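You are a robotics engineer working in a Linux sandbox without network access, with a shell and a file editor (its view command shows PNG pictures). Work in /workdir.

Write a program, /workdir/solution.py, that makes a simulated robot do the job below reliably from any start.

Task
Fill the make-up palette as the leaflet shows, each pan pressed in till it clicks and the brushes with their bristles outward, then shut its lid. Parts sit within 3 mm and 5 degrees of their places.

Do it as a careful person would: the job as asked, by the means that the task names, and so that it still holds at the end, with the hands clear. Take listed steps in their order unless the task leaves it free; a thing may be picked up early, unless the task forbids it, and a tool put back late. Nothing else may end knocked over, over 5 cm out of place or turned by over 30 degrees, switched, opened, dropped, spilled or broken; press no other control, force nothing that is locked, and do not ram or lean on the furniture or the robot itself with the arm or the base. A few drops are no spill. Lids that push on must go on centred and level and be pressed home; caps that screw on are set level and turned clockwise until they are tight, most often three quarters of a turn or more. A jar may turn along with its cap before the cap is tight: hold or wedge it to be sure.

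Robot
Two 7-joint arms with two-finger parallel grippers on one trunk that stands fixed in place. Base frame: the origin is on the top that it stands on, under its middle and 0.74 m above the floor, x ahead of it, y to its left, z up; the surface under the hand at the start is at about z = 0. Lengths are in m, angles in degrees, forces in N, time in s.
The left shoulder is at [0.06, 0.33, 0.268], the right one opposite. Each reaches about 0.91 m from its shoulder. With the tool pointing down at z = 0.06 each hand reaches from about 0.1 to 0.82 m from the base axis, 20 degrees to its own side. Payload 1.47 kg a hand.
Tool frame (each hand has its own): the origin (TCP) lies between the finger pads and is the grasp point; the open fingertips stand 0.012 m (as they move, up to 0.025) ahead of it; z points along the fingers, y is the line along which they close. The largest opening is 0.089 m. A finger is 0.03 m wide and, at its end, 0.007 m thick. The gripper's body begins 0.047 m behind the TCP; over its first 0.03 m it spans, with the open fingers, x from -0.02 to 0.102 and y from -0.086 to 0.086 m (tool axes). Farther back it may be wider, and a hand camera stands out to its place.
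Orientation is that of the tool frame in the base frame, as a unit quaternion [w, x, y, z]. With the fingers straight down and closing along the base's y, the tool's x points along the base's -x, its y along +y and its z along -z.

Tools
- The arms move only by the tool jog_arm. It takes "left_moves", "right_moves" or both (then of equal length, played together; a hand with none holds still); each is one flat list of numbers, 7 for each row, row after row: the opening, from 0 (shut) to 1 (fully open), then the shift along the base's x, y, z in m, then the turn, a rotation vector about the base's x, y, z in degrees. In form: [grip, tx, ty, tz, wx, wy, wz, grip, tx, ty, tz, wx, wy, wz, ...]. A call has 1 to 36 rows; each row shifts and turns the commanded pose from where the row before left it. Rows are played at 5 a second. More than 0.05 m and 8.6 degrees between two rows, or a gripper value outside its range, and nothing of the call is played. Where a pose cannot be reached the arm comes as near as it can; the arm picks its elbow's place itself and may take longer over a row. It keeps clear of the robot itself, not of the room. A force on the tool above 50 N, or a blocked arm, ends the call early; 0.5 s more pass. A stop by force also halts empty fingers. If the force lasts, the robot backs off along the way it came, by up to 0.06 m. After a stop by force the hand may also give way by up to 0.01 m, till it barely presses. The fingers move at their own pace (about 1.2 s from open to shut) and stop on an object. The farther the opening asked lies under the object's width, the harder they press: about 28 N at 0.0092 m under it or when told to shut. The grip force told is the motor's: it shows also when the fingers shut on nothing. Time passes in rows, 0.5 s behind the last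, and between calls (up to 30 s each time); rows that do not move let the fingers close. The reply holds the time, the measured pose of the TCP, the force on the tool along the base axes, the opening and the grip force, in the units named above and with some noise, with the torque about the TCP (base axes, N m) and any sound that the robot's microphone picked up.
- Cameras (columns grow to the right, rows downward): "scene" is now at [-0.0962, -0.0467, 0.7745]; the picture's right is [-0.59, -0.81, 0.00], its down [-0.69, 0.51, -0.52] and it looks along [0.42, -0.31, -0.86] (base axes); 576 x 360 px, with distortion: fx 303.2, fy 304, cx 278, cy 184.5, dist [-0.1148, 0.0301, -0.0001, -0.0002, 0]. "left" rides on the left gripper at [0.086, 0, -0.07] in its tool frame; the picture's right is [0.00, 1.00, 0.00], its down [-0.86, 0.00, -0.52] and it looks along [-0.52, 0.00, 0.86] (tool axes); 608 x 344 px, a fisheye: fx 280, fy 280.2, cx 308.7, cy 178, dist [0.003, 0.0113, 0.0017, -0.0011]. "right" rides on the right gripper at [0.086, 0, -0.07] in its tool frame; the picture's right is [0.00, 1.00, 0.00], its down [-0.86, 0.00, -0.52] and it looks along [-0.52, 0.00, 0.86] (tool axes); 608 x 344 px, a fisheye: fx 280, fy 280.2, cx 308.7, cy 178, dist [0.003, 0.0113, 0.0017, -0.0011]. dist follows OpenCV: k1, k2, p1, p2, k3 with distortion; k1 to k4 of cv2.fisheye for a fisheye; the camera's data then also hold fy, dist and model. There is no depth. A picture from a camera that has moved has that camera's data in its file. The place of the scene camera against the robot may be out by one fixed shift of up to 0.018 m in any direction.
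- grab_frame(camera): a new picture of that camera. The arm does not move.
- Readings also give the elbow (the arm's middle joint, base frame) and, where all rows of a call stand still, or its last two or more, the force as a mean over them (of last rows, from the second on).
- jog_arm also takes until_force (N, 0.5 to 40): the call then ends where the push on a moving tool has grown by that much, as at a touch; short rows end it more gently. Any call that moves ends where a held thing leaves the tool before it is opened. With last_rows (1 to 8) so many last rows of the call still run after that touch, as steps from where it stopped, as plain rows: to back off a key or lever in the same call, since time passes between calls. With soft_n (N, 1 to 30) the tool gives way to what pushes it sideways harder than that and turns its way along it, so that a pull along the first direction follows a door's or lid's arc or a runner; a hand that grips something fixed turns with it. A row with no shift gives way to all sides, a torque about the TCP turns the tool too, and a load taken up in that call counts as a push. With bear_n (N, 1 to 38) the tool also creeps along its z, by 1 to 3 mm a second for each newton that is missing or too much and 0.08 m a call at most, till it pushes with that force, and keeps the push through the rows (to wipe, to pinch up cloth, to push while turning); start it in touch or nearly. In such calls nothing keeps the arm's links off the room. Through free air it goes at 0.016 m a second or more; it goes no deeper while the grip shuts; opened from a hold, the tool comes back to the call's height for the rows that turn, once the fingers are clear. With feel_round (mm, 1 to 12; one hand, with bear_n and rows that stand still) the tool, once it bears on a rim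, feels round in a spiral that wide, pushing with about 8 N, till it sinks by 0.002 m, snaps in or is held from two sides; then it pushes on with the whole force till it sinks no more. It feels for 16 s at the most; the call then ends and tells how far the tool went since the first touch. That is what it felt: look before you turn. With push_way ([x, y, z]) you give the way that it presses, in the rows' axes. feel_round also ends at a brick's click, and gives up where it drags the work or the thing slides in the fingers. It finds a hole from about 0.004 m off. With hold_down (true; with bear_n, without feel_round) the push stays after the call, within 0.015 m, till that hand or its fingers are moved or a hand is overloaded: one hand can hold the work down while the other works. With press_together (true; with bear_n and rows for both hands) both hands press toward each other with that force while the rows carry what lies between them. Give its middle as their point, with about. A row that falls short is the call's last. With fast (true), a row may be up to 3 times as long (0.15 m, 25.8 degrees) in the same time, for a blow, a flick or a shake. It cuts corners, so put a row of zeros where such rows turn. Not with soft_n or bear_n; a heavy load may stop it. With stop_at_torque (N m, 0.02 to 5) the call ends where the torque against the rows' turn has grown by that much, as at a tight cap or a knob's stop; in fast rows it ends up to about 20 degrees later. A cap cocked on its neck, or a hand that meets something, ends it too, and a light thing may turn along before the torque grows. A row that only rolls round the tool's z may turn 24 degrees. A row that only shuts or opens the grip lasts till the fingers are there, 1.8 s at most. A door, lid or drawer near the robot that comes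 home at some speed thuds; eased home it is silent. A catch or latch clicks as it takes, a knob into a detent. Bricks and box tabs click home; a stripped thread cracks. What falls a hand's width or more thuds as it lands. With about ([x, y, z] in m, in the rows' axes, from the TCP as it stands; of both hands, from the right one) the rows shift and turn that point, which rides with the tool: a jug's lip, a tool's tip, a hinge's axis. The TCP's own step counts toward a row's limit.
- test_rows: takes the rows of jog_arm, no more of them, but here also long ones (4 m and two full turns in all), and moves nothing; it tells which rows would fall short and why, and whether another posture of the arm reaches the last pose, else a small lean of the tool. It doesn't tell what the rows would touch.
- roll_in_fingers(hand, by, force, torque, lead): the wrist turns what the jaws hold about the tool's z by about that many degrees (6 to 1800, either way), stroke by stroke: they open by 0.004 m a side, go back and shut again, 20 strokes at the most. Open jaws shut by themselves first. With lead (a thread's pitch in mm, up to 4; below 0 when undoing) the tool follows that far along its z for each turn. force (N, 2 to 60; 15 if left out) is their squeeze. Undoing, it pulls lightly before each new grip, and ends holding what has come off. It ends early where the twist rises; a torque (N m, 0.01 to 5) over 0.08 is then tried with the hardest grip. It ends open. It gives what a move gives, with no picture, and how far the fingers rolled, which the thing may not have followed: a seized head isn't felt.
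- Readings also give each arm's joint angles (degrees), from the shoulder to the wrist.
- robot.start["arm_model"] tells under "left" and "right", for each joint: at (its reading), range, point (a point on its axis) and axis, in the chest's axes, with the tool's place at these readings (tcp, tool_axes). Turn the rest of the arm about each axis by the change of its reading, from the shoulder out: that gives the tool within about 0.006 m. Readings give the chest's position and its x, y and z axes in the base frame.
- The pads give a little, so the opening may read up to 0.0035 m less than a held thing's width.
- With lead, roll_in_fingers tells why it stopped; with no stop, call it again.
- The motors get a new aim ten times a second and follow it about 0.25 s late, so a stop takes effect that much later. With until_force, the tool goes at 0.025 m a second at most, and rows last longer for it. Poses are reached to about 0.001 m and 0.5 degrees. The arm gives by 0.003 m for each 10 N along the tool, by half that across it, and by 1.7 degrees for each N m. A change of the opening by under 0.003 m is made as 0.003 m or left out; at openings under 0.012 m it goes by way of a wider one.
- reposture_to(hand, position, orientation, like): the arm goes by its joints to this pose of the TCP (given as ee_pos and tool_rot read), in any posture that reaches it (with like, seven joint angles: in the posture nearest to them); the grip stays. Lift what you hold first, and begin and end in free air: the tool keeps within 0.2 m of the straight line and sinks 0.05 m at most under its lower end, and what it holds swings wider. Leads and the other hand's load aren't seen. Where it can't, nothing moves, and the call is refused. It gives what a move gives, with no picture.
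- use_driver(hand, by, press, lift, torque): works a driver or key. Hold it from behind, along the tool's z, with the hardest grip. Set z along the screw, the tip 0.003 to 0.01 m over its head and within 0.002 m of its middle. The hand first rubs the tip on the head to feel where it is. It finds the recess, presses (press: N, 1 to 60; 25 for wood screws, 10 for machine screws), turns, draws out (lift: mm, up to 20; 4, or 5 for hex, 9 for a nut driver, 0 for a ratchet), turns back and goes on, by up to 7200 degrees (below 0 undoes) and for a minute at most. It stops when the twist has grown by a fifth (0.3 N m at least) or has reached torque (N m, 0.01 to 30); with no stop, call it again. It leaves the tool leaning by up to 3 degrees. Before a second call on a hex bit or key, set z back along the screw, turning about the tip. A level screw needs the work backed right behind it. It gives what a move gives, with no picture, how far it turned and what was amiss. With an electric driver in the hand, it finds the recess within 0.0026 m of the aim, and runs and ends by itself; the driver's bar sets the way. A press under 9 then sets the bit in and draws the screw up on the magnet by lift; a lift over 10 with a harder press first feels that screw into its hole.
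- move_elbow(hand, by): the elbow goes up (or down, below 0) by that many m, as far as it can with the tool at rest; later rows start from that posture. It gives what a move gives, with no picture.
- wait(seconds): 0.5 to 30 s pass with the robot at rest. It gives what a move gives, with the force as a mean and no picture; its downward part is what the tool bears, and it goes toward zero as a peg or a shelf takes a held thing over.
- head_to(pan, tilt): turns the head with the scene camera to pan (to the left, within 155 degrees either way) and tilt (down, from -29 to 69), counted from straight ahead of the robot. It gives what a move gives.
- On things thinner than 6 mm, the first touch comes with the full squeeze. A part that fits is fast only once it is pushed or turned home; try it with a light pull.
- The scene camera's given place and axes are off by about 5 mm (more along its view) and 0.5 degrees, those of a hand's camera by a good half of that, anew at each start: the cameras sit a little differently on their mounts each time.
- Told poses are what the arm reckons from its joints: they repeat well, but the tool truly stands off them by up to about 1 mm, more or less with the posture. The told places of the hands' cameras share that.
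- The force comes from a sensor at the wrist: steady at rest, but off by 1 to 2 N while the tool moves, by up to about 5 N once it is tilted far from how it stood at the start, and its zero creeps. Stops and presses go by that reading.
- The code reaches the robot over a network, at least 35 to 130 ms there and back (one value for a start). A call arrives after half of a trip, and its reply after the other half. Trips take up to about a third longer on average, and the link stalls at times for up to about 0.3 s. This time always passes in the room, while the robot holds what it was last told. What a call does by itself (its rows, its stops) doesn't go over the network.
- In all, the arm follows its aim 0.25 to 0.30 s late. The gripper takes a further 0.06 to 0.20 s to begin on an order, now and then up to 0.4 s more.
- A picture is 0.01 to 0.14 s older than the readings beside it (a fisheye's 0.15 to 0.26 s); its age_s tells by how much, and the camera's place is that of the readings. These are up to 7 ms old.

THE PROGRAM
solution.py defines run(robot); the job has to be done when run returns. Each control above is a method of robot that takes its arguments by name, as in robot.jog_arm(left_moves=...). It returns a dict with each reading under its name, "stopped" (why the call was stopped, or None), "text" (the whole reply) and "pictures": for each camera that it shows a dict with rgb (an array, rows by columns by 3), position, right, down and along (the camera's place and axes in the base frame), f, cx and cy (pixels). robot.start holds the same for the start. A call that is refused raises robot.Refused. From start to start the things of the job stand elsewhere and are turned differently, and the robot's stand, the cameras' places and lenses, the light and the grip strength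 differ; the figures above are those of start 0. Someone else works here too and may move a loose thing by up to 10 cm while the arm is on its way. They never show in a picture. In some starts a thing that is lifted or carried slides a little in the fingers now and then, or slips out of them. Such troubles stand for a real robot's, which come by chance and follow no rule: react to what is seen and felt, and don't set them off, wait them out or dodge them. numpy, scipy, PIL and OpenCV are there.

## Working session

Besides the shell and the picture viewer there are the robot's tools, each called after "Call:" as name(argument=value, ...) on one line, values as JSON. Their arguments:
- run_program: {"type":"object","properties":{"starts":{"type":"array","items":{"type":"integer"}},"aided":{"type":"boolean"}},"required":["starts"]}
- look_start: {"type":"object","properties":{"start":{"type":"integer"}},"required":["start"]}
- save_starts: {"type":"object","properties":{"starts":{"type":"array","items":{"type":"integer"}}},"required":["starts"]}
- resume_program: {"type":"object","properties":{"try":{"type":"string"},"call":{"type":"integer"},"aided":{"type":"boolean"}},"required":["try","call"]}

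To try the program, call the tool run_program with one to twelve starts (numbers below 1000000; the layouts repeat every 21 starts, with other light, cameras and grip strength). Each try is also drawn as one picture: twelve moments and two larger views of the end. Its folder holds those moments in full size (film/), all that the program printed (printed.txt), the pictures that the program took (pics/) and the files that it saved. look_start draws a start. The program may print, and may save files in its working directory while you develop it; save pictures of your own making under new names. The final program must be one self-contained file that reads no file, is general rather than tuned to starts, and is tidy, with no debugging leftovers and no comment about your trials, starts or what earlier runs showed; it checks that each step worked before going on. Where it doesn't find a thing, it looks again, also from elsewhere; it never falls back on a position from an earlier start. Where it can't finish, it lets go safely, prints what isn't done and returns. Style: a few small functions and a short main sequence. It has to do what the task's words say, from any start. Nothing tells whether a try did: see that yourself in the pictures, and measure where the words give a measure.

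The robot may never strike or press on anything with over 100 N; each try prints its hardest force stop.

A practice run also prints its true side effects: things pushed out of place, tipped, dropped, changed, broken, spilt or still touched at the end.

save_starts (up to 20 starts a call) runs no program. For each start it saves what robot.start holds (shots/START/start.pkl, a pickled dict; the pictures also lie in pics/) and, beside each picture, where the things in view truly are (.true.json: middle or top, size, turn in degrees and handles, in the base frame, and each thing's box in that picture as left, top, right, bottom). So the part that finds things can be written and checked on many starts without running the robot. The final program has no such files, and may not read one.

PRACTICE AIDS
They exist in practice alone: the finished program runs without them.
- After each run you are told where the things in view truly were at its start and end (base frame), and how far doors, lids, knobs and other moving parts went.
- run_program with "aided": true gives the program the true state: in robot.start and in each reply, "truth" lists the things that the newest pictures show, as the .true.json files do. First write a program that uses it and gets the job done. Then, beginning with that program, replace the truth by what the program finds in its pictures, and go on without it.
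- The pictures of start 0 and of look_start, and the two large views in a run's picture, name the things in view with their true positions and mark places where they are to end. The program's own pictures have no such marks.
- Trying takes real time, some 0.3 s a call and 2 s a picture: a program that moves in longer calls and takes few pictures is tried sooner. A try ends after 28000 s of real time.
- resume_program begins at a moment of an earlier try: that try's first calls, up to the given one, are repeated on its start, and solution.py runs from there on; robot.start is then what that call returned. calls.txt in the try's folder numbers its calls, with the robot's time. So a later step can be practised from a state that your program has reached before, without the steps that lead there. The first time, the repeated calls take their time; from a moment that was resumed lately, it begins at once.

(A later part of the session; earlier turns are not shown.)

```bash
cd /workdir; cat src/d_arm.py src/e_view.py src/f_find.py
```

```text
# ---------------------------------------------------------------- moving

def hops(hand, a, b):
    """Cut a straight joint move into pieces in which the tool stays near a straight line."""
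    for count in itertools.count(int(abs(b - a)[:6].max() / 1.4) + 1):
        tcp = link_frames(hand, np.linspace(a, b, 8 * count + 1))[0][:, 7]
        pieces = [tcp[i:i + 9] for i in range(0, 8 * count, 8)]
        if all(np.linalg.norm(p - np.linspace(p[0], p[-1], 9), axis=1).max() < .12
               and min(p[0, 2], p[-1, 2]) - p[:, 2].min() < .025 for p in pieces):
            return np.linspace(a, b, count + 1)[1:]


class Arms:
    """Both arms: one works while the other stays parked."""

    def __init__(self, robot, world):
        self.robot, self.world, self.reading = robot, world, {}
        self.opening = {hand: MAX_OPENING for hand in HANDS}
        self.load = {hand: () for hand in HANDS}
        self.retreat = {hand: [] for hand in HANDS}
        self.held = None
        self.mount = {camera: np.zeros(6) for camera in (*HANDS, 'scene')}
        self.note(robot.start)

    def note(self, reply):
        self.reading = reply
        for hand in HANDS:
            angles = JOINT_SIGN[hand] * np.array(reply[hand + '_joint angles']) + JOINT_ZERO
            self.world.posture[hand] = np.radians(angles)
        return reply

    def pose(self, hand):
        w, *xyz = self.reading[hand + '_tool_rot']
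        return np.array(self.reading[hand + '_ee_pos']), Rotation.from_quat([*xyz, w]).as_matrix()

    def width(self, hand):
        return self.reading[hand + '_width']

    def jog(self, hand, poses=(), opening=None, step=.04, **stops):
        """Move the TCP straight through poses; with none, only the fingers move."""
        if opening is not None:
            self.opening[hand] = opening
        moves = [] if poses else [np.zeros(6)]
        for (p0, R0), (p1, R1) in itertools.pairwise([self.pose(hand), *poses]):
            turn = Rotation.from_matrix(R1 @ R0.T).as_rotvec(degrees=True)
            count = int(max(np.linalg.norm(p1 - p0) / step, np.linalg.norm(turn) / 8)) + 1
            moves += [np.r_[p1 - p0, turn] / count] * count
        rows = [float(value) for move in moves for value in (self.opening[hand] / MAX_OPENING, *move)]
        return self.note(self.robot.jog_arm(**{hand + '_moves': rows}, **stops))

    def glide(self, hand, poses, skip, **stops):
        """Jog through poses, if the whole arm stays clear on that way."""
        track = follow(hand, self.world.posture[hand][None], poses)[:, 0]
        spare = self.world.clearance(hand, track, hand_spheres(self.width(hand)), skip, self.world.posture)
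        if (spare.min(0) < (-.005, -.003, -.008, -.002, -.008)).any() or not within_range(track).all():
            self.world.shunned.append(track[-1])
            raise Failed(f'the way of the {hand} arm is not clear {spare.min(0).round(3)}')
        return self.jog(hand, poses, **stops)

    def back_off(self, hand):
        """Go back the way that the hand has come down."""
        poses, self.retreat[hand] = self.retreat[hand], []
        height = self.pose(hand)[0][2]
        poses = [pose for pose in poses[:-1] if pose[0][2] > height] + poses[-1:]
        if poses:
            self.jog(hand, poses)

    def hop(self, hand, q, pose):
        x, y, z, w = Rotation.from_matrix(pose[1]).as_quat()
        like = (np.degrees(q) - JOINT_ZERO) * JOINT_SIGN[hand]
        try:
            reply = self.note(self.robot.reposture_to(hand=hand, position=pose[0].tolist(),
                                                      orientation=[w, x, y, z], like=like.tolist()))
        except self.robot.Refused:
            return False
        if reply['stopped']:
            raise Failed(reply['stopped'])
        origins = link_frames(hand, [q, self.world.posture[hand]])[0]
        return abs(origins[0] - origins[1]).max() < .04 and abs(self.world.posture[hand] - q).max() < .6

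    def travel(self, hand, goal):
        """Go by the joints to a posture, around everything known; plan anew where the arm strays or refuses."""
        gripper = np.vstack([hand_spheres(self.width(hand)), *self.load[hand]])
        for _ in range(3):
            path = self.world.route(hand, goal, gripper)
            if path is not None and all(self.hop(hand, q, tool_pose(hand, q))
                                        for a, b in zip(path, path[1:]) for q in hops(hand, a, b)):
                return
        self.world.shunned.append(goal)
        raise Failed(f'the {hand} arm found no way')

    def park(self, hand):
        if abs(self.world.posture[hand] - PARK[hand])[:6].max() > .15:
            self.travel(hand, np.r_[PARK[hand][:6], self.world.posture[hand][6]])

    def go(self, hand, goal, opening=None):
        """Park the other arm and travel."""
        self.park(HANDS[hand == 'left'])
        if opening is not None and opening < self.width(hand) - .002:
            self.jog(hand, opening=opening)
        self.travel(hand, goal)
        if opening is not None and opening > self.width(hand) + .002:
            self.jog(hand, opening=opening)

    def look(self, camera):
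        return View(self.robot.grab_frame(camera=camera)['pictures'][camera], self.mount[camera])


# ---------------------------------------------------------------- pictures

LEAFLET_SLOPE = 3.0
CAMERA_AT = np.array([.086, 0, -.07])
# Logarithms of red, green and blue to lightness, saturation and hue; the wood's grain leaves the hue alone.
TONE = np.float32([(.3, .5, .2), (.45, .44, -.89), (.89, -1.34, .45)])


class View:
    """A picture as tones against the table's wood, with its camera; mount corrects the camera's told place."""

    def __init__(self, picture, mount=np.zeros(6)):
        self.picture, self.mount = picture, mount
        self.told = np.array([picture[axis] for axis in ('right', 'down', 'along')]).T
        self.rgb = cv2.GaussianBlur(np.float32(picture['rgb']), (0, 0), .7)
        tone = np.log(self.rgb + 8) @ TONE.T
        smooth, lit = cv2.GaussianBlur(tone, (0, 0), 1.3), self.rgb[..., 0] > 45
        warm = smooth[lit & (smooth[..., 1] > .14)]
        counts, *edges = np.histogram2d(warm[:, 1], warm[:, 2], 50, ((.1, .6), (-.25, .25)), weights=warm[:, 1] ** 2)
        peak = np.unravel_index(ndimage.gaussian_filter(counts, 1.5).argmax(), counts.shape)
        usual = np.median(warm[np.hypot(warm[:, 1] - edges[0][peak[0]], warm[:, 2] - edges[1][peak[1]]) < .06], 0)
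        self.tone, smooth, self.usual = tone - usual, smooth - usual, usual
        self.level = float(np.exp(usual[0]))
        self.wood = np.uint8(lit & (abs(smooth[..., 1]) < .17) & (abs(smooth[..., 2]) < .035))

    @property
    def position(self):
        return self.picture['position'] + self.told @ self.mount[:3]

    def project(self, points):
        lens = self.picture
        x, y, z = np.moveaxis((points - self.position) @ self.told @ rot(self.mount[3:]), -1, 0)
        k, radius = lens['dist'], np.hypot(x, y) + 1e-9
        angle = np.arctan2(radius, z)
        if lens['model'] == 'fisheye':
            bent = angle * np.polyval([*k[::-1], 1], np.minimum(angle, 1.5) ** 2)
        else:
            slope = np.tan(np.minimum(angle, 1.1))
            bent = slope * np.polyval([k[4], k[1], k[0], 1], slope ** 2)
        return np.stack([lens['cx'] + lens['f'] * bent * x / radius, lens['cy'] + lens['fy'] * bent * y / radius], -1)

    def covers(self, pixels):
        return ((pixels > 1) & (pixels < np.array(self.wood.shape[::-1]) - 2)).all(-1)

    def sample(self, image, points):
        return pixels_at(image, self.project(points))


def pixels_at(image, pixels):
    """The image at fractional pixels; zero outside it."""
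    values = cv2.remap(image, np.float32(pixels).reshape(len(pixels), -1, 2), None, cv2.INTER_LINEAR)
    return values.reshape(pixels.shape[:-1] + image.shape[2:])


def find_wall(views):
    """The y of the wall on the right, where the table's wood ends."""
    table = grid(np.array([-.08, -1.1, 0]), .004, (170, 200, 1))[:, :, 0]
    wood = ndimage.binary_opening(np.any([view.sample(view.wood, table) for view in views], 0), np.ones((5, 5)))
    rows = wood.any(1)
    if not rows.any():
        raise Failed('the table is not in view')
    return np.percentile(table[0, wood[rows].argmax(1), 1], 10)


def find_heights(views):
    """How high things may stand: all is free from the lowest point up through which the table has been seen."""
    voxels, free = grid(GRID_CORNER, GRID_STEP, GRID_SHAPE), np.zeros(GRID_SHAPE, bool)
    for view in views:
        inside = view.sample(cv2.distanceTransform(view.wood, cv2.DIST_L2, 3), voxels)
        margin = .007 if view.picture['model'] == 'fisheye' else .03
        free |= inside > np.maximum(margin * view.picture['f'] / np.linalg.norm(voxels - view.position, axis=-1), 4)
    heights = ndimage.grey_closing(np.where(free.any(2), free.argmax(2), GRID_SHAPE[2]) * GRID_STEP, 2)
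    leaflets = ndimage.binary_dilation(ndimage.binary_opening(heights > .3, np.ones((9, 15))), iterations=8)
    for row in range(1, len(heights)):
        slope = np.where(leaflets[row] & (heights[row - 1] < .3), LEAFLET_SLOPE * GRID_STEP, np.inf)
        heights[row] = np.minimum(heights[row], heights[row - 1] + slope)
    return heights


# ---------------------------------------------------------------- finding the palette

MOUNT_DOUBT = np.array([.002, .002, .004, .005, .005, .005])
BLOOM = -.15


def rectangle(half, spacing):
    """Points along a rectangle's sides and the outward direction at each."""
    points, outward = [], []
    for way, side in itertools.product((0, 1), (-1, 1)):
        length = half[1 - way] - spacing
        for along in np.linspace(-length, length, int(2 * length / spacing) + 1):
            outward.append(side * (X, Y)[way])
            points.append(outward[-1] * half[way] + along * (Y, X)[way])
    return np.array(points), np.array(outward)


def seek_edges(view, points, ways, reach, clear):
    """The first clear edge in the picture, going each way across each point: pixels, normals and contrast."""
    pixels = view.project(points)
    normals = unit(view.project(points + 1e-3 * np.cross(Z, ways)) - pixels) @ [[0, 1], [-1, 0]]
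    steps = np.arange(-reach - 1, reach + 1.1, .25)
    profile = pixels_at(view.rgb, pixels[:, None] + steps[:, None] * normals[:, None])
    change = np.linalg.norm(profile[:, 8:] - profile[:, :-8], axis=2) / view.level
    peaks = change * (change == ndimage.maximum_filter1d(change, 7))
    first = (peaks >= clear * peaks.max(1, keepdims=True)).argmax(1)
    contrast = change[np.arange(len(first)), first]
    weight = np.maximum(change - .75 * contrast[:, None], 1e-9) * (abs(np.arange(change.shape[1]) - first[:, None]) < 5)
    pixels = pixels + (weight @ steps[4:-4] / weight.sum(1))[:, None] * normals
    return pixels, normals, contrast * view.covers(pixels + 3 * normals) * view.covers(pixels - 3 * normals)


def palette_edges(view, palette, reach):
    """Points of the palette's outline, in its frame, and where the view shows them against the wood."""
    points, outward = rectangle(PALETTE_SIZE / 2, .004)
    side_seen = (((view.position - palette.foot) @ rot_z(palette.yaw) - points) * outward).sum(1) > 0
    points[~side_seen, 2] = PALETTE_SIZE[2]
    pixels, normals, contrast = seek_edges(view, palette.at(points), -outward @ rot_z(palette.yaw).T, reach, 1)
    outside, inside = pixels_at(view.wood, np.stack([pixels - 4 * normals, pixels + 4 * normals]))
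    good = (contrast > .08) & (outside > inside)
    return points[good], pixels[good], normals[good]


def fit_palette(views, palette, reaches, calibrate=False):
    """The palette's pose that suits its outline in the views, and the length of outline that agrees with it.

    With calibrate, the views, all of one camera, get that camera's true mount. Without, the height is left a
    little free, which takes up what is amiss in the camera's."""
    def moved(values):
        return replace(palette, foot=np.r_[values[:2], 0 if calibrate else values[3]], yaw=values[2])

    def misfit(values):
        errors = [values[3:] / (MOUNT_DOUBT if calibrate else .001)]
        for view, (points, pixels, normals) in zip(views, edges):
            if calibrate:
                view.mount = values[3:]
            errors.append(((view.project(moved(values).at(points)) - pixels) * normals).sum(1) - BLOOM)
        return np.concatenate(errors)

    values = np.r_[palette.foot[:2], palette.yaw, views[0].mount if calibrate else 0]
    for reach in reaches:
        edges = [palette_edges(view, moved(values), reach) for view in views]
        values = least_squares(misfit, values, loss='cauchy', f_scale=reach / 4, x_scale=.01).x
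    errors = misfit(values)[len(values) - 3:]
    agreed = np.concatenate([points for points, _, _ in edges])[abs(errors) < 1]
    ends = np.isclose(abs(agreed[:, 0]), PALETTE_SIZE[0] / 2)
    return moved(values), min(ends.sum(), (~ends).sum() / 3) * .004


def spot_palette(views, wall):
    """The palette roughly: a dark rectangle of its size in the wood; its hinge may be on either side."""
    step = .004
    table = grid(np.array([-.05, wall, PALETTE_SIZE[2] / 2]), step, (170, 300, 1))[:, :, 0]
    wood = np.any([view.sample(view.wood, table) for view in views], 0)
    dark = np.any([view.sample(view.tone, table)[..., 0] < -.5 for view in views], 0) & ~wood
    patch, found = grid(np.array([-.16, -.16, 0]), step, (81, 81, 1))[:, :, 0], []
    for yaw in np.radians(np.arange(0, 180, 3)):
        beyond = np.concatenate([side * (patch @ rot_z(yaw))[..., :2] - PALETTE_SIZE[:2] / 2 for side in (-1, 1)], 2)
        strips = [(beyond.argmax(2) == side) & (abs(beyond.max(2) - .009) < .005) for side in range(4)]
        score = cv2.filter2D(np.float32(dark), -1, mean_over(beyond.max(2) < 0)) ** 6
        score *= np.prod([cv2.filter2D(np.float32(wood), -1, mean_over(strip)) for strip in strips], 0)
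        found.append((score.max(), yaw, table.reshape(-1, 3)[score.argmax()]))
    score, yaw, middle = max(found, key=lambda best: best[0])
    if score < .15:
        raise Failed('the palette is not in view')
    return Thing('palette', 'palette', middle * (1, 1, 0), yaw)


def mean_over(mask):
    return np.float32(mask / mask.sum())


def hinge_signs(views, palette):
    """How well the golden knuckles show where the hinge should be, and the wood paler behind the lid."""
    hinge, axes = lid_frame(palette, LID_OPEN)
    knuckles = palette.at(HINGE + np.outer([-.08, -.07, -.06, .06, .07, .08], X))
    plate = hinge + grid(np.array([-.1, -.12, LID_DEPTH]), .01, (21, 11, 1))[:, :, 0] @ axes.T
    behind = [view.sample(view.tone, plate)[view.sample(view.wood, plate) > 0, 1] for view in views]
    return np.mean([view.sample(view.tone, knuckles)[:, 1] for view in views]) - 2 * np.concatenate([[0], *behind]).mean()
```

```bash
cd /workdir; cat src/f_parts.py src/g_plan.py
```

```text
# ---------------------------------------------------------------- finding the parts

FAINT = .04
GREY = np.array([0, -.33, -.01])
TONES = {'champagne': (.34, -.15, -.02), 'gilt': (-.07, .49, -.18), 'copper': (-.24, .49, .27),
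         'cocoa': (-.69, -.02, .19), 'plum': (-.5, -.65, .65), 'petal': (.12, -.23, .44),
         'frost': (.47, -.34, -.02), 'slate': (-.3, -.37, -.01), 'moss': (-.33, .13, -.58),
         'lagoon': (-.32, -.77, -.91), 'navy': (-.62, -.94, .08), 'poppy': (-.54, .09, .94),
         'pink brush': (.13, -.22, .27), 'white brush': (.4, -.27, -.01)}
# The face of one colour on top of each shape: its size, its middle along the part, and how much of its box it fills.
FACES = {'square': ((.0285, .0285), 0, 1), 'round': ((.0405, .0405), 0, .785), 'brush': ((.0675, .0097), -.0163, 1)}


def colour_misfit(name, tone):
    """How ill a tone suits a part, allowing for the clear lid, which greys what lies behind it."""
    colour, clear = np.array(TONES[name]) - GREY, np.linspace(.35, 1.1, 16)[:, None]
    doubt = np.array([.1, .04, .025]) + .1 * abs(colour)
    return ((((tone - GREY - clear * colour) / doubt) ** 2).sum(1) + (3 * (1 - clear[:, 0])) ** 2).min()


def patches(view, corner, step, shape):
    """Patches of even colour at the height of the parts' tops: shape, misfit, middle and direction of each."""
    tone = view.sample(view.tone, grid(corner, step, (*shape, 1))[:, :, 0])
    finder = cv2.MSER_create(5, int(3e-4 / step ** 2), int(1.7e-3 / step ** 2), .6, 0)
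    for channel, gain in enumerate((100, 130, 130)):
        for region in finder.detectRegions(np.uint8(np.clip(128 + gain * tone[..., channel], 0, 255)))[0]:
            middle, sides, angle = cv2.minAreaRect(np.ascontiguousarray(region[:, ::-1]))
            size = (np.sort(sides)[::-1] + .5) * step
            for kind, (face, _, fill) in FACES.items():
                misfit = (((size - face) / (.002 + .04 * np.array(face))) ** 2).sum()
                misfit += ((len(region) * step ** 2 / size.prod() - fill) / .1) ** 2
                if misfit < 12:
                    yaw = np.radians(angle + 90 * (sides[1] > sides[0]))
                    yield kind, misfit, corner + step * np.r_[region.mean(0)[::-1], 0], yaw


def face_outline(shape):
    """Points round a part's top face, in its frame, and the outward direction at each."""
    face, offset, _ = FACES[shape]
    if shape == 'round':
        outward = rot_z(np.linspace(0, 2 * np.pi, 48, endpoint=False)) @ X
        points = outward * face[0] / 2
    else:
        points, outward = rectangle(np.array(face) / 2, .002)
    return points + (offset, 0, SIZES[shape][2]), outward


def fit_face(view, part, height_doubt=1e-4):
    """The part moved so that its top face suits the view, and the share of that outline that shows."""
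    points, outward = face_outline(part.shape)
    scale = view.picture['f'] / np.linalg.norm(view.position - part.foot)

    def moved(values):
        return replace(part, foot=part.foot + values[:3], yaw=part.yaw + values[3])

    def misfit(values):
        errors = ((view.project(moved(values).at(points)) - pixels) * normals).sum(1) + values[4] * 100
        return np.r_[errors * (contrast > FAINT), values[2:] / (height_doubt * 2, 1, .003)]

    values = np.zeros(5)
    for reach in (.003 * scale + 1, .0015 * scale + 1):
        guess = moved(values)
        pixels, normals, contrast = seek_edges(view, guess.at(points), outward @ rot_z(guess.yaw).T, reach, .5)
        values = least_squares(misfit, values, loss='soft_l1', f_scale=.3, x_scale=.01).x
    return moved(values), ((abs(misfit(values)[:-3]) < .6 + .0003 * scale) & (contrast > FAINT)).mean()


def bristles(view, middle, yaw):
    """How much the line beyond a brush handle's end stands out from what lies on both sides of it."""
    lines = grid(np.array([.037, -.011, -.003]), np.array([.002, .011, 0]), (13, 3, 1))[:, :, 0]
    left, line, right = view.sample(view.tone, middle + lines @ rot_z(yaw).T).swapaxes(0, 1)
    return np.minimum(abs(line - left).sum(1), abs(line - right).sum(1)).mean()


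def spot_parts(view, wall):
    """What a view may show: (worth, part) for each patch and each part that it resembles."""
    spots, taken = [], []
    around = rot_z(np.linspace(0, 2 * np.pi, 36)) @ X
    for shape, misfit, middle, yaw in sorted(patches(view, np.array([-.1, wall, .011]), .00125, (580, 920)),
                                             key=lambda patch: patch[1]):
        if any(np.linalg.norm(middle - other) < .015 for other in taken):
            continue
        face, offset, _ = FACES[shape]
        ring = middle + (around * np.r_[np.array(face) * .7 + .012, 0]) @ rot_z(yaw).T
        inner = middle + (around * np.r_[np.array(face) * .25, 0]) @ rot_z(yaw).T
        wood = view.sample(view.wood, ring) > 0
        if wood.mean() < .45 or not view.covers(view.project(ring)).mean() > .8:
            continue
        tone = np.median(view.sample(view.tone, inner), 0) - np.median(view.sample(view.tone, ring)[wood, 0]) * X
        if shape == 'brush':
            yaw += np.pi * (bristles(view, middle, yaw) < bristles(view, middle, yaw + np.pi))
        misfits = {name: colour_misfit(name, tone) for name in LEAFLET if LEAFLET[name][0] == shape}
        if min(misfits.values()) > 20:
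            continue
        part, share = fit_face(view, Thing('', shape, middle * (1, 1, 0) - offset * rot_z(yaw)[:, 0], yaw))
        if share > .55:
            taken.append(middle)
            nearness = min(view.position[2] / np.linalg.norm(view.position - part.foot) ** 2, 4)
            spots += [(nearness * share ** 2 * np.exp(-misfit / 6), replace(part, name=name))
                      for name, misfit in misfits.items() if misfit < 20]
    return spots


def name_parts(spots, names):
    """Each of the named parts that the spots show, where the views agree best."""
    found = {}
    votes = [(sum(w for w, other in spots if other.name == part.name and np.linalg.norm(other.foot - part.foot) < .02)
              + worth, part) for worth, part in spots if part.name in names]
    for vote, part in sorted(votes, key=lambda pair: -pair[0]):
        if vote > .5 and part.name not in found and all(np.linalg.norm(part.foot - other.foot) > .018 for other in found.values()):
            found[part.name] = part
    return found


# ---------------------------------------------------------------- choosing how to take hold

PLACING_LEANS = np.radians([0, 15, -15, 30, 45])
FETCHING_LEANS = np.radians([0, 15, -15, 30, -30, 45, 55, 65])
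GRIP_HEIGHT = .0055
PLAY = .008
HALF_TURNS, QUARTER_TURNS, ANY_TURNS = (np.radians(np.arange(0, 360, step)) for step in (180, 90, 15))
SQUARE_TURNS = {'square': QUARTER_TURNS, 'round': ANY_TURNS[::2], 'brush': HALF_TURNS}


@dataclass
class Grip:
    """How a hand gets at a part: the tool's turn against it, its lean, and the posture that it starts from."""
    hand: str
    turn: float
    lean: float
    cost: float
    posture: np.ndarray


def span(part, turn):
    """The part's width between fingers that are turned so against it."""
    return part.size[1] if part.shape == 'round' else abs(part.size[:2] * (np.sin(turn), np.cos(turn))).sum()


def grip_pose(part, turn, lean):
    """The TCP's pose where the pads hold the top of the part, their patch of contact over its middle."""
    R, side, slope = tool_axes(part.yaw + turn, lean), -1 if lean < 0 else 1, np.tan(abs(lean)) + 1e-6
    offset = min((part.size[2] - GRIP_HEIGHT) * (1 / slope - slope) / 3, PAD_HALF)
    corner = part.foot + GRIP_HEIGHT * Z + side * offset * rot_z(part.yaw + turn) @ X
    return corner - R @ (-side * PAD_HALF, 0, fingertip(span(part, turn))), R


def approach(pose):
    """From where the camera has a look, along the fingers and then straight down to the pose."""
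    p, R = pose
    return [(p + .015 * Z - back * R[:, 2], R) for back in (.06, .04, .02, 0)] + [pose]


def touched(part):
    """What the fingers may come close to when they hold a part."""
    return (part.name, 'palette') if part.foot[2] > .004 else (part.name,)


def grips(world, part, hand, lean, turns):
    """The ways in which a hand gets at a part, the best first."""
    found = []
    for turn in turns:
        gripper = hand_spheres(span(part, turn) + PLAY)
        way = world.reach(hand, approach(grip_pose(part, turn, lean)), gripper, touched(part))
        if way:
            found.append(Grip(hand, turn, lean, way[0] + 1.5 * abs(lean), way[1]))
    return sorted(found, key=lambda grip: grip.cost)


def plan_fitting(world, part):
    """The best pair of grips that takes a part straight to its place, or None."""
    place, pairs = place_of(part.name, world.palette), []
    for lean in PLACING_LEANS:
        for hand in HANDS:
            takes = grips(world, part, hand, lean, SQUARE_TURNS[part.shape])
            puts = takes and grips(world, place, hand, lean, HALF_TURNS)
            pairs += [(take, put) for take in takes for put in puts if part.shape != 'brush' or take.turn == put.turn]
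        pairs.sort(key=lambda pair: pair[0].cost + pair[1].cost)
        if pairs and pairs[0][0].cost + pairs[0][1].cost < 2.5 + 3 * abs(lean):
            break
    return pairs[0] if pairs else None


def plan_fetching(world, part):
    """Grips of any kind that get a part off the table, the best first."""
    found = []
    for turns in (SQUARE_TURNS[part.shape], ANY_TURNS)[:1 + (part.shape != 'brush')]:
        for lean in FETCHING_LEANS:
            found += [grip for hand in HANDS for grip in grips(world, part, hand, lean, turns)[:1]]
            if any(grip.cost < 2.5 for grip in found):
                return sorted(found, key=lambda grip: grip.cost)
    return sorted(found, key=lambda grip: grip.cost)


def free_spots(world, name):
    """Places on the table with room round them, the roomiest near the palette first."""
    spots = grid(np.array([.14, world.wall + .12, 0]), .02, (20, 45, 1)).reshape(-1, 3)
    hinge, axes = lid_frame(world.palette, LID_OPEN)
    under_lid = world.palette.at((0, .13, 0)), rot_z(world.palette.yaw), np.array([.13, .07, .1])
    room = [box_distance(spots, box) for box in (*world.boxes([name, 'lid']), under_lid)]
    room += [np.linalg.norm(spots - foot, axis=1) - .14 for foot in (*BASE.values(), np.zeros(3))]
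    room = np.minimum(np.min(room, 0), world.around(spots + .005 * Z) - .015)
    worth = np.where(room > .045, np.minimum(room, .08) - .1 * np.linalg.norm(spots - world.palette.foot, axis=1), -1)
    while worth.max() > -1:
        best = spots[worth.argmax()]
        yield best, room[worth.argmax()]
        worth[np.linalg.norm(spots - best, axis=1) < .07] = -1


def plan_setting_down(world, part, take):
    """Where the part in the hand can be set down so that it goes to its place from there, and the grip; or None."""
    lid_open = copy.copy(world)
    lid_open.lid = LID_OPEN
    options = []
    for spot, room in itertools.islice(free_spots(world, part.name), 12):
        if room < part.size[0] / 2 + .015:
            continue
        turned = (replace(part, foot=spot, yaw=yaw - take.turn) for yaw in ANY_TURNS[::2])
        puts = [(put, there) for there in turned for put in grips(world, there, take.hand, take.lean, [take.turn])]
        for put, there in sorted(puts, key=lambda pair: pair[0].cost)[:2]:
            onward = plan_fitting(lid_open, there)
            if onward:
                options.append((put.cost - take.cost + onward[0].cost + onward[1].cost, there, put))
                break
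        if options and (len(options) > 3 or options[-1][0] < 2.5):
            break
    return min(options, key=lambda option: option[0])[1:] if options else None


def pinch_pose(palette, angle, side, slant, flip):
    """The TCP's pose where a corner of the pads holds a side wall of the lid, coming from its inside."""
    hinge, axes = lid_frame(palette, angle)
    R = axes @ np.array([[0, -1, 0], [np.sin(slant), 0, np.cos(slant)], [-np.cos(slant), 0, np.sin(slant)]])
    corner = hinge + axes @ (side * .121, .025 - LID_LENGTH, .007)
    return corner - R @ (-PAD_HALF, 0, fingertip(.003)), R @ rot_z(flip)


def pinch_poses(palette, start, end, *how):
    """Up to the lid's side wall, along with it from one angle to the other, and off it."""
    arc = [pinch_pose(palette, angle, *how) for angle in np.linspace(start, end, int(abs(end - start) / .1) + 2)]
    before, after = ((p - .035 * R[:, 2], R) for p, R in (arc[0], arc[-1]))
    return [before, *arc, after]


def push_poses(palette, start, along, yaw, lean):
    """The shut fingertips from behind the raised lid along its arc until it nearly lies on the palette."""
    R, tips = tool_axes(palette.yaw + yaw, lean), []
    for angle in np.linspace(start + .3, .15, 16):
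        hinge, axes = lid_frame(palette, angle)
        tips.append(hinge + axes @ (along, .025 - LID_LENGTH, LID_DEPTH))
    return [(tip - fingertip(0) * R[:, 2], R) for tip in (tips[0] + .04 * Z, *tips)]


def best_way(world, options, opening, skip):
    """The cheapest of (extra cost, poses, key) for either hand: hand, first posture and key; or None."""
    ways = [(extra + way[0], hand, way[1], key) for extra, poses, key in options for hand in HANDS
            if (way := world.reach(hand, poses, hand_spheres(opening), skip))]
    return min(ways, key=lambda way: way[0])[1:] if ways else None
```

```bash
cd /workdir; cat src/h_job.py
```

```text
# ---------------------------------------------------------------- looking about

def aim(arms, hands, target, distance, yaws, leans):
    """A view of a point from that far, by whichever hand gets there best; None where none does."""
    for lean in np.radians(leans):
        ways = []
        for hand, yaw in itertools.product(hands, yaws):
            R = tool_axes(yaw, lean)
            p = target - R @ (CAMERA_AT + distance * np.array([-.35, 0, .94]))
            way = arms.world.reach(hand, [(p, R)], hand_spheres(arms.width(hand)))
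            ways += [(*way, hand)] if way else []
        if ways:
            _, posture, hand = min(ways, key=lambda way: way[0])
            try:
                arms.go(hand, posture)
                return hand, arms.look(hand)
            except Failed as problem:
                print(problem)
    return None


def lookouts(world):
    """Points of the table to look down on, from the wall leftward."""
    return [np.array([x, world.wall + y, 0]) for x, y in
            ((.1, .17), (.42, .17), (.27, .42), (.08, .52), (.44, .6), (.1, .8), (.3, .95))]


def look_from_head(arms, directions):
    views = []
    for pan, tilt in directions:
        arms.note(arms.robot.head_to(pan=pan, tilt=tilt))
        views.append(arms.look('scene'))
    arms.world.wall = find_wall(views) + .025
    return views


def clear_the_view(arms):
    """Raise and park both arms, and learn from the head camera where they must not go."""
    world = arms.world
    look_from_head(arms, ((0, 69), (-50, 62)))
    world.set_heights(np.where(np.indices(GRID_SHAPE[:2])[0] * GRID_STEP + GRID_CORNER[0] < .32, .12, .27))
    for hand in HANDS:
        arms.travel(hand, world.posture[hand] + np.radians([0, 0, 0, 18, 0, 18, 0]))
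        arms.park(hand)
    views = look_from_head(arms, ((35, 62), (-45, 62), (0, 69)))
    world.set_heights(np.maximum(find_heights(views), .12))
    return views


def survey(arms):
    """Find the wall, the surroundings, the palette and the parts, and calibrate the hands' cameras on the palette."""
    world, overall = arms.world, clear_the_view(arms)
    seen = [aim(arms, [HANDS[index < 3]], point, .42, ANY_TURNS[::3], (15, 0, 30))
            or aim(arms, HANDS, point, .45, ANY_TURNS[::3], (30, 45)) for index, point in enumerate(lookouts(world))]
    views = [view for _, view in filter(None, seen)]
    world.wall = find_wall(views)
    world.palette = spot_palette(views, world.wall)
    world.set_heights(np.maximum(find_heights(overall + views), .1))
    fits = []
    for hand in HANDS:
        for yaw, distance in zip(world.palette.yaw + QUARTER_TURNS, (.24, .28, .24, .28)):
            seen.append(aim(arms, [hand], world.palette.foot, distance, yaw + np.radians([0, 25, -25]), (0, 15, 30)))
        own = [view for camera, view in filter(None, seen) if camera == hand]
        if own:
            fits.append(fit_palette(own, world.palette, (14, 10, 6, 3, 2), calibrate=True))
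            arms.mount[hand] = own[0].mount
    views = [view for _, view in filter(None, seen)]
    palette = max(fits, key=lambda fit: fit[1])[0]
    world.palette = max(palette, replace(palette, yaw=palette.yaw + np.pi), key=lambda p: hinge_signs(views, p))
    world.wall = find_wall(views)
    world.parts = name_parts([spot for view in views for spot in loose_spots(world, view)], LEAFLET)
    world.set_heights(find_heights(overall + views))


def loose_spots(world, view):
    return [(worth, part) for worth, part in spot_parts(view, world.wall)
            if box_distance(part.foot, world.palette.box()) > 0]


def search(arms, name, near):
    """Look for a part from ever farther off its last place, and note all loose parts that show."""
    world, spots = arms.world, []
    loose = [other for other in LEAFLET if other not in world.parts or world.parts[other].foot[2] < .004]
    points = sorted(lookouts(world), key=lambda point: np.linalg.norm(point - near))
    for index, point in enumerate([near * (1, 1, 0), *points, *points]):
        seen = aim(arms, HANDS, point, .36, ANY_TURNS[index % 2 * 3::6], ((15, 0, 30), (40, 30, 0))[index > len(points)])
        spots += loose_spots(world, seen[1]) if seen else []
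        found = name_parts(spots, loose)
        world.parts.update({other: part for other, part in found.items() if other not in world.parts
                            or np.linalg.norm(part.foot - world.parts[other].foot) > .015})
        if name in found:
            return
    raise Failed(f'{name} is nowhere to be seen')


def check_palette(arms, view):
    """The palette as a close view shows it; where it is not at its place, it is looked for."""
    world = arms.world
    palette, outline = fit_palette([view], world.palette, (14, 7, 3, 2))
    if outline < .03 or abs(palette.foot[2]) > .006:
        refind_palette(arms)
        raise Failed('the palette was not where it had been')
    move_palette(world, palette)
    return palette


def move_palette(world, palette):
    world.palette = replace(palette, foot=palette.foot * (1, 1, 0))
    world.parts.update({name: place_of(name, world.palette) for name in world.fitted})


def refind_palette(arms):
    world = arms.world
    hands = [hand for hand in HANDS if arms.load[hand]] or HANDS
    seen = [aim(arms, hands, world.palette.foot, .4, world.palette.yaw + turn + HALF_TURNS, (15, 0, 30, 45))
            for turn in (np.pi / 2, 0)]
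    views = [view for _, view in filter(None, seen)]
    palette = fit_palette(views, spot_palette(views, world.wall), (10, 6, 3, 2))[0]
    move_palette(world, replace(palette, yaw=world.palette.yaw + wrap(palette.yaw - world.palette.yaw, np.pi)))


# ---------------------------------------------------------------- handling the parts

def sight(arms, hand, name):
    """Note where the hand's camera sees a part that should lie before it."""
    world, expected = arms.world, arms.world.parts[name]
    near = [(worth, part) for worth, part in spot_parts(arms.look(hand), world.wall)
            if part.name == name and worth > .2 and np.linalg.norm((part.foot - expected.foot)[:2]) < .025]
    if not near:
        world.lose(name)
        raise Failed(f'{name} is not where it was')
    part = max(near, key=lambda spot: spot[0])[1]
    turned = {'square': wrap(part.yaw - expected.yaw, np.pi / 2), 'round': 0, 'brush': wrap(part.yaw - expected.yaw)}
    world.parts[name] = replace(part, yaw=expected.yaw + turned[part.shape])
    return world.parts[name]


def holds(arms, hand):
    return arms.opening[hand] == 0 and arms.width(hand) > .005


def pick(arms, name, take):
    """Take a part and lift it."""
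    world, hand, planned = arms.world, take.hand, arms.world.parts[name]
    arms.go(hand, take.posture, span(planned, take.turn) + PLAY)
    part = sight(arms, hand, name)
    if np.linalg.norm(part.foot - planned.foot) > .008 or abs(part.yaw - planned.yaw) > .15:
        raise Failed(f'{name} lies otherwise than was planned for')
    poses = approach(grip_pose(part, take.turn, take.lean))
    arms.retreat[hand] = poses[-2::-1]
    if arms.glide(hand, poses, touched(part), until_force=6)['stopped']:
        world.lose(name)
        raise Failed(f'the fingers met something on their way to {name}')
    arms.jog(hand, opening=0)
    world.lose(name)
    if not part.size[1] - .004 < arms.width(hand) < span(part, take.turn) + .003:
        arms.jog(hand, opening=span(part, take.turn) + PLAY)
        raise Failed(f'the fingers did not get hold of {name}')
    p, R = arms.pose(hand)
    arms.load[hand] = [(*(part.at((x, 0, part.size[2] / 2)) - p) @ R, part.size[1] / 2)
                       for x in np.linspace(-1, 1, 5) * (part.size[0] - part.size[1]) / 2]
    arms.held = part, take
    arms.back_off(hand)
    if not holds(arms, hand):
        raise Failed(f'{name} slipped out')


def let_go(arms, hand):
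    arms.jog(hand, opening=arms.width(hand) + PLAY)
    arms.load[hand], arms.held = (), None
    arms.back_off(hand)


def set_down(arms, there, put):
    """Set the held part down on the table."""
    arms.go(put.hand, put.posture)
    p, R = grip_pose(there, put.turn, put.lean)
    poses = approach((p, R))
    arms.retreat[put.hand] = poses[-2::-1]
    arms.glide(put.hand, poses[:-1], touched(there))
    arms.jog(put.hand, [(p - .003 * Z, R)], step=.003, until_force=4)
    arms.world.parts[there.name] = there
    let_go(arms, put.hand)
    sight(arms, put.hand, there.name)


def in_hand(view, part, put, pose):
    """The held part as the view shows it, or None where it does not sit squarely in the fingers."""
    p, R = pose
    yaw = np.arctan2(R[1, 1], R[0, 1]) - np.pi / 2 - put.turn
    foot = p - grip_pose(replace(part, foot=np.zeros(3), yaw=yaw), put.turn, put.lean)[0]
    fits = [fit_face(view, replace(part, foot=foot + shift * rot_z(yaw) @ X, yaw=yaw), .002)
            for shift in (0, -.004, .004)]
    held, share = max(fits, key=lambda fit: round(fit[1], 1))
    DEBUG('held', part.name, np.round((held.foot - foot) @ rot_z(yaw + put.turn) * 1e3, 1), [round(f[1], 2) for f in fits], round(np.degrees(held.yaw - yaw), 1))
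    return replace(held, yaw=held.yaw if part.shape == 'brush' else yaw) if share > .55 else None


def insert(arms, part, put):
    """Set the held part into its well and press it home."""
    world, hand = arms.world, put.hand
    arms.go(hand, put.posture)
    for _ in range(3):
        view = arms.look(hand)
        if not holds(arms, hand):
            raise Failed(f'{part.name} slipped out')
        place, (p, R) = place_of(part.name, check_palette(arms, view)), arms.pose(hand)
        held = in_hand(view, part, put, (p, R))
        if held is None:
            raise Failed(f'{part.name} has shifted in the fingers')
        turn = rot_z(wrap(place.yaw - held.yaw))
        p, R = np.r_[place.foot[:2], SEAT] + turn @ (p - held.foot), turn @ R
        p[2] = grip_pose(place_of(part.name, world.palette), put.turn, put.lean)[0][2]
        poses = approach((p, R))
        arms.retreat[hand] = poses[-2::-1]
        arms.glide(hand, poses[:-1], touched(place))
        reply = arms.jog(hand, [(p + .009 * Z, R), (p - .002 * Z, R)], step=.002, until_force=5)
        DEBUG('touch', np.round((arms.pose(hand)[0] - p) * 1e3, 1), reply[hand + '_force'], reply.get('heard'), reply['stopped'])
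        heard = reply.get('heard')
        reply = arms.jog(hand, [(arms.pose(hand)[0] - .014 * Z, R)], step=.002, until_force=22)
        DEBUG('press', np.round((arms.pose(hand)[0] - p) * 1e3, 1), reply[hand + '_force'], reply.get('heard'), reply['stopped'])
        if heard or reply.get('heard') or arms.pose(hand)[0][2] < p[2] + .001:
            world.fitted.append(part.name)
            move_palette(world, world.palette)
            let_go(arms, hand)
            return
        arms.back_off(hand)
    raise Failed(f'{part.name} does not go into its well')


def move_aside(arms, name):
    """Take a part in whatever way there is and set it down where it is easy to take."""
    part = arms.world.parts[name]
    for take in plan_fetching(arms.world, part)[:4]:
        if plan := plan_setting_down(arms.world, part, take):
            pick(arms, name, take)
            set_down(arms, *plan)
            return
    raise Failed(f'there is no way to take {name}')


def recover(arms):
    """After a mishap: come clear, and set down what is still held."""
    for hand in HANDS:
        arms.back_off(hand)
        if arms.held and arms.held[1].hand == hand:
            part, take = arms.held
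            plan = holds(arms, hand) and plan_setting_down(arms.world, part, take)
            if plan:
                set_down(arms, *plan)
            elif not holds(arms, hand):
                arms.world.last_seen = arms.pose(hand)[0]
                arms.load[hand], arms.held = (), None


# ---------------------------------------------------------------- the lid

def turn_lid(arms, end):
    """Pinch a side wall of the lid and turn it to an angle, in two goes if need be."""
    world, start = arms.world, arms.world.lid
    hows = itertools.product((-1, 1), np.radians([40, 28, 55]), HALF_TURNS)
    way = best_way(world, [(0, pinch_poses(world.palette, start, end, *how), how) for how in hows], .02, ['lid'])
    if way is None:
        if abs(end - start) < .6:
            raise Failed('no hand gets at the lid')
        turn_lid(arms, (start + end) / 2)
        return turn_lid(arms, end)
    hand, posture, how = way
    arms.go(hand, posture, .02)
    DEBUG('lid', hand, how, start, end, fit_palette([arms.look(hand)], world.palette, (14, 7, 3, 2)))
    before, *arc, after = pinch_poses(world.palette, start, end, *how)
    arms.retreat[hand] = [before]
    if arms.glide(hand, [before, arc[0]], ['lid'], until_force=4)['stopped']:
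        raise Failed('the fingers met the lid too early')
    arms.jog(hand, opening=0)
    held = arms.width(hand) > .001
    if held:
        reply = arms.jog(hand, arc[1:])
        held = not reply['stopped'] and arms.width(hand) > .001
        world.lid, arms.retreat[hand] = end, [after]
    DEBUG('lid held', held, arms.width(hand), arms.reading['stopped'], arms.reading[hand + '_force'])
    arms.jog(hand, opening=.02)
    arms.back_off(hand)
    if not held:
        raise Failed('the fingers lost the lid')
    return None


def shut_lid(arms):
    """Raise the lid upright, push it over and press it till it clicks."""
    world = arms.world
    if world.lid > 1.7:
        turn_lid(arms, np.pi / 2)
    hows = itertools.product((0, -.07, .07), QUARTER_TURNS, np.radians([0, 20, 40]))
    options = [(5 * abs(how[0]) + 1.5 * how[2], push_poses(world.palette, world.lid, *how), how) for how in hows]
    way = best_way(world, options, 0, ['lid', *world.fitted])
    if way is None:
        raise Failed('no hand gets behind the lid')
    hand, posture, how = way
    arms.go(hand, posture, 0)
    poses = push_poses(world.palette, world.lid, *how)
    reply = arms.glide(hand, poses, ['lid', *world.fitted])
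    p, R = poses[-1]
    arms.retreat[hand], world.lid = [(p + .06 * Z, R)], 0
    DEBUG('push', hand, how, reply.get('heard'), reply['stopped'], reply[hand + '_force'])
    heard = reply.get('heard')
    reply = arms.jog(hand, [(p - .03 * Z, R)], step=.003, until_force=15)
    DEBUG('shut', reply.get('heard'), reply['stopped'], reply[hand + '_force'], arms.pose(hand)[0] + fingertip(0) * R[:, 2])
    arms.back_off(hand)
    if not (heard or reply.get('heard')):
        raise Failed('the lid did not click')


def free_from_lid(arms):
    """Raise the lid, fetch out the parts that it keeps the hands from, and open it again."""
    world, needs = arms.world, {}
    for name in world.parts.keys() - set(world.fitted):
        for angle in np.radians([140, 88, 70]):
            raised = copy.copy(world)
            raised.lid = angle
            if plan_fetching(raised, world.parts[name]):
                needs[name] = angle
                break
    needs = {name: angle for name, angle in needs.items() if angle < LID_OPEN}
    DEBUG('needs', needs)
    if needs:
        turn_lid(arms, min(needs.values()))
        refind_palette(arms)
        for name in sorted(needs, key=needs.get, reverse=True):
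            move_aside(arms, name)


# ---------------------------------------------------------------- the job

def fit_step(arms, name):
    """Do the next thing that brings a part nearer to its place."""
    world = arms.world
    if name not in world.parts:
        return search(arms, name, world.last_seen)
    part = world.parts[name]
    raised, world.lid = world.lid, LID_OPEN
    plan = plan_fitting(world, part)
    within_reach = plan or plan_fetching(world, part)
    world.lid = raised
    DEBUG('plan', name, plan and [(g.hand, round(np.degrees(g.turn)), round(np.degrees(g.lean)), round(g.cost, 1)) for g in plan], bool(within_reach))
    if not within_reach:
        return free_from_lid(arms) if raised == LID_OPEN else move_aside(arms, name)
    if raised != LID_OPEN:
        turn_lid(arms, LID_OPEN)
        return refind_palette(arms)
    if not plan:
        return move_aside(arms, name)
    pick(arms, name, plan[0])
    return insert(arms, part, plan[1])


def persist(arms, step, done, tries):
    """Repeat a step until something is done, and recover from each mishap; tells whether it is done."""
    for _ in range(tries):
        try:
            recover(arms)
            step()
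        except Failed as problem:
            print(problem)
        if done():
            return True
    return False


def run(robot):
    world = World()
    arms = Arms(robot, world)
    survey(arms)
    for name in LEAFLET:
        persist(arms, lambda: fit_step(arms, name), lambda: name in world.fitted, 10)
    if len(world.fitted) == len(LEAFLET):
        persist(arms, lambda: shut_lid(arms), lambda: world.lid == 0, 3)
    for hand in HANDS:
        arms.park(hand)
    print('Not done:', [name for name in LEAFLET if name not in world.fitted], world.lid)
```

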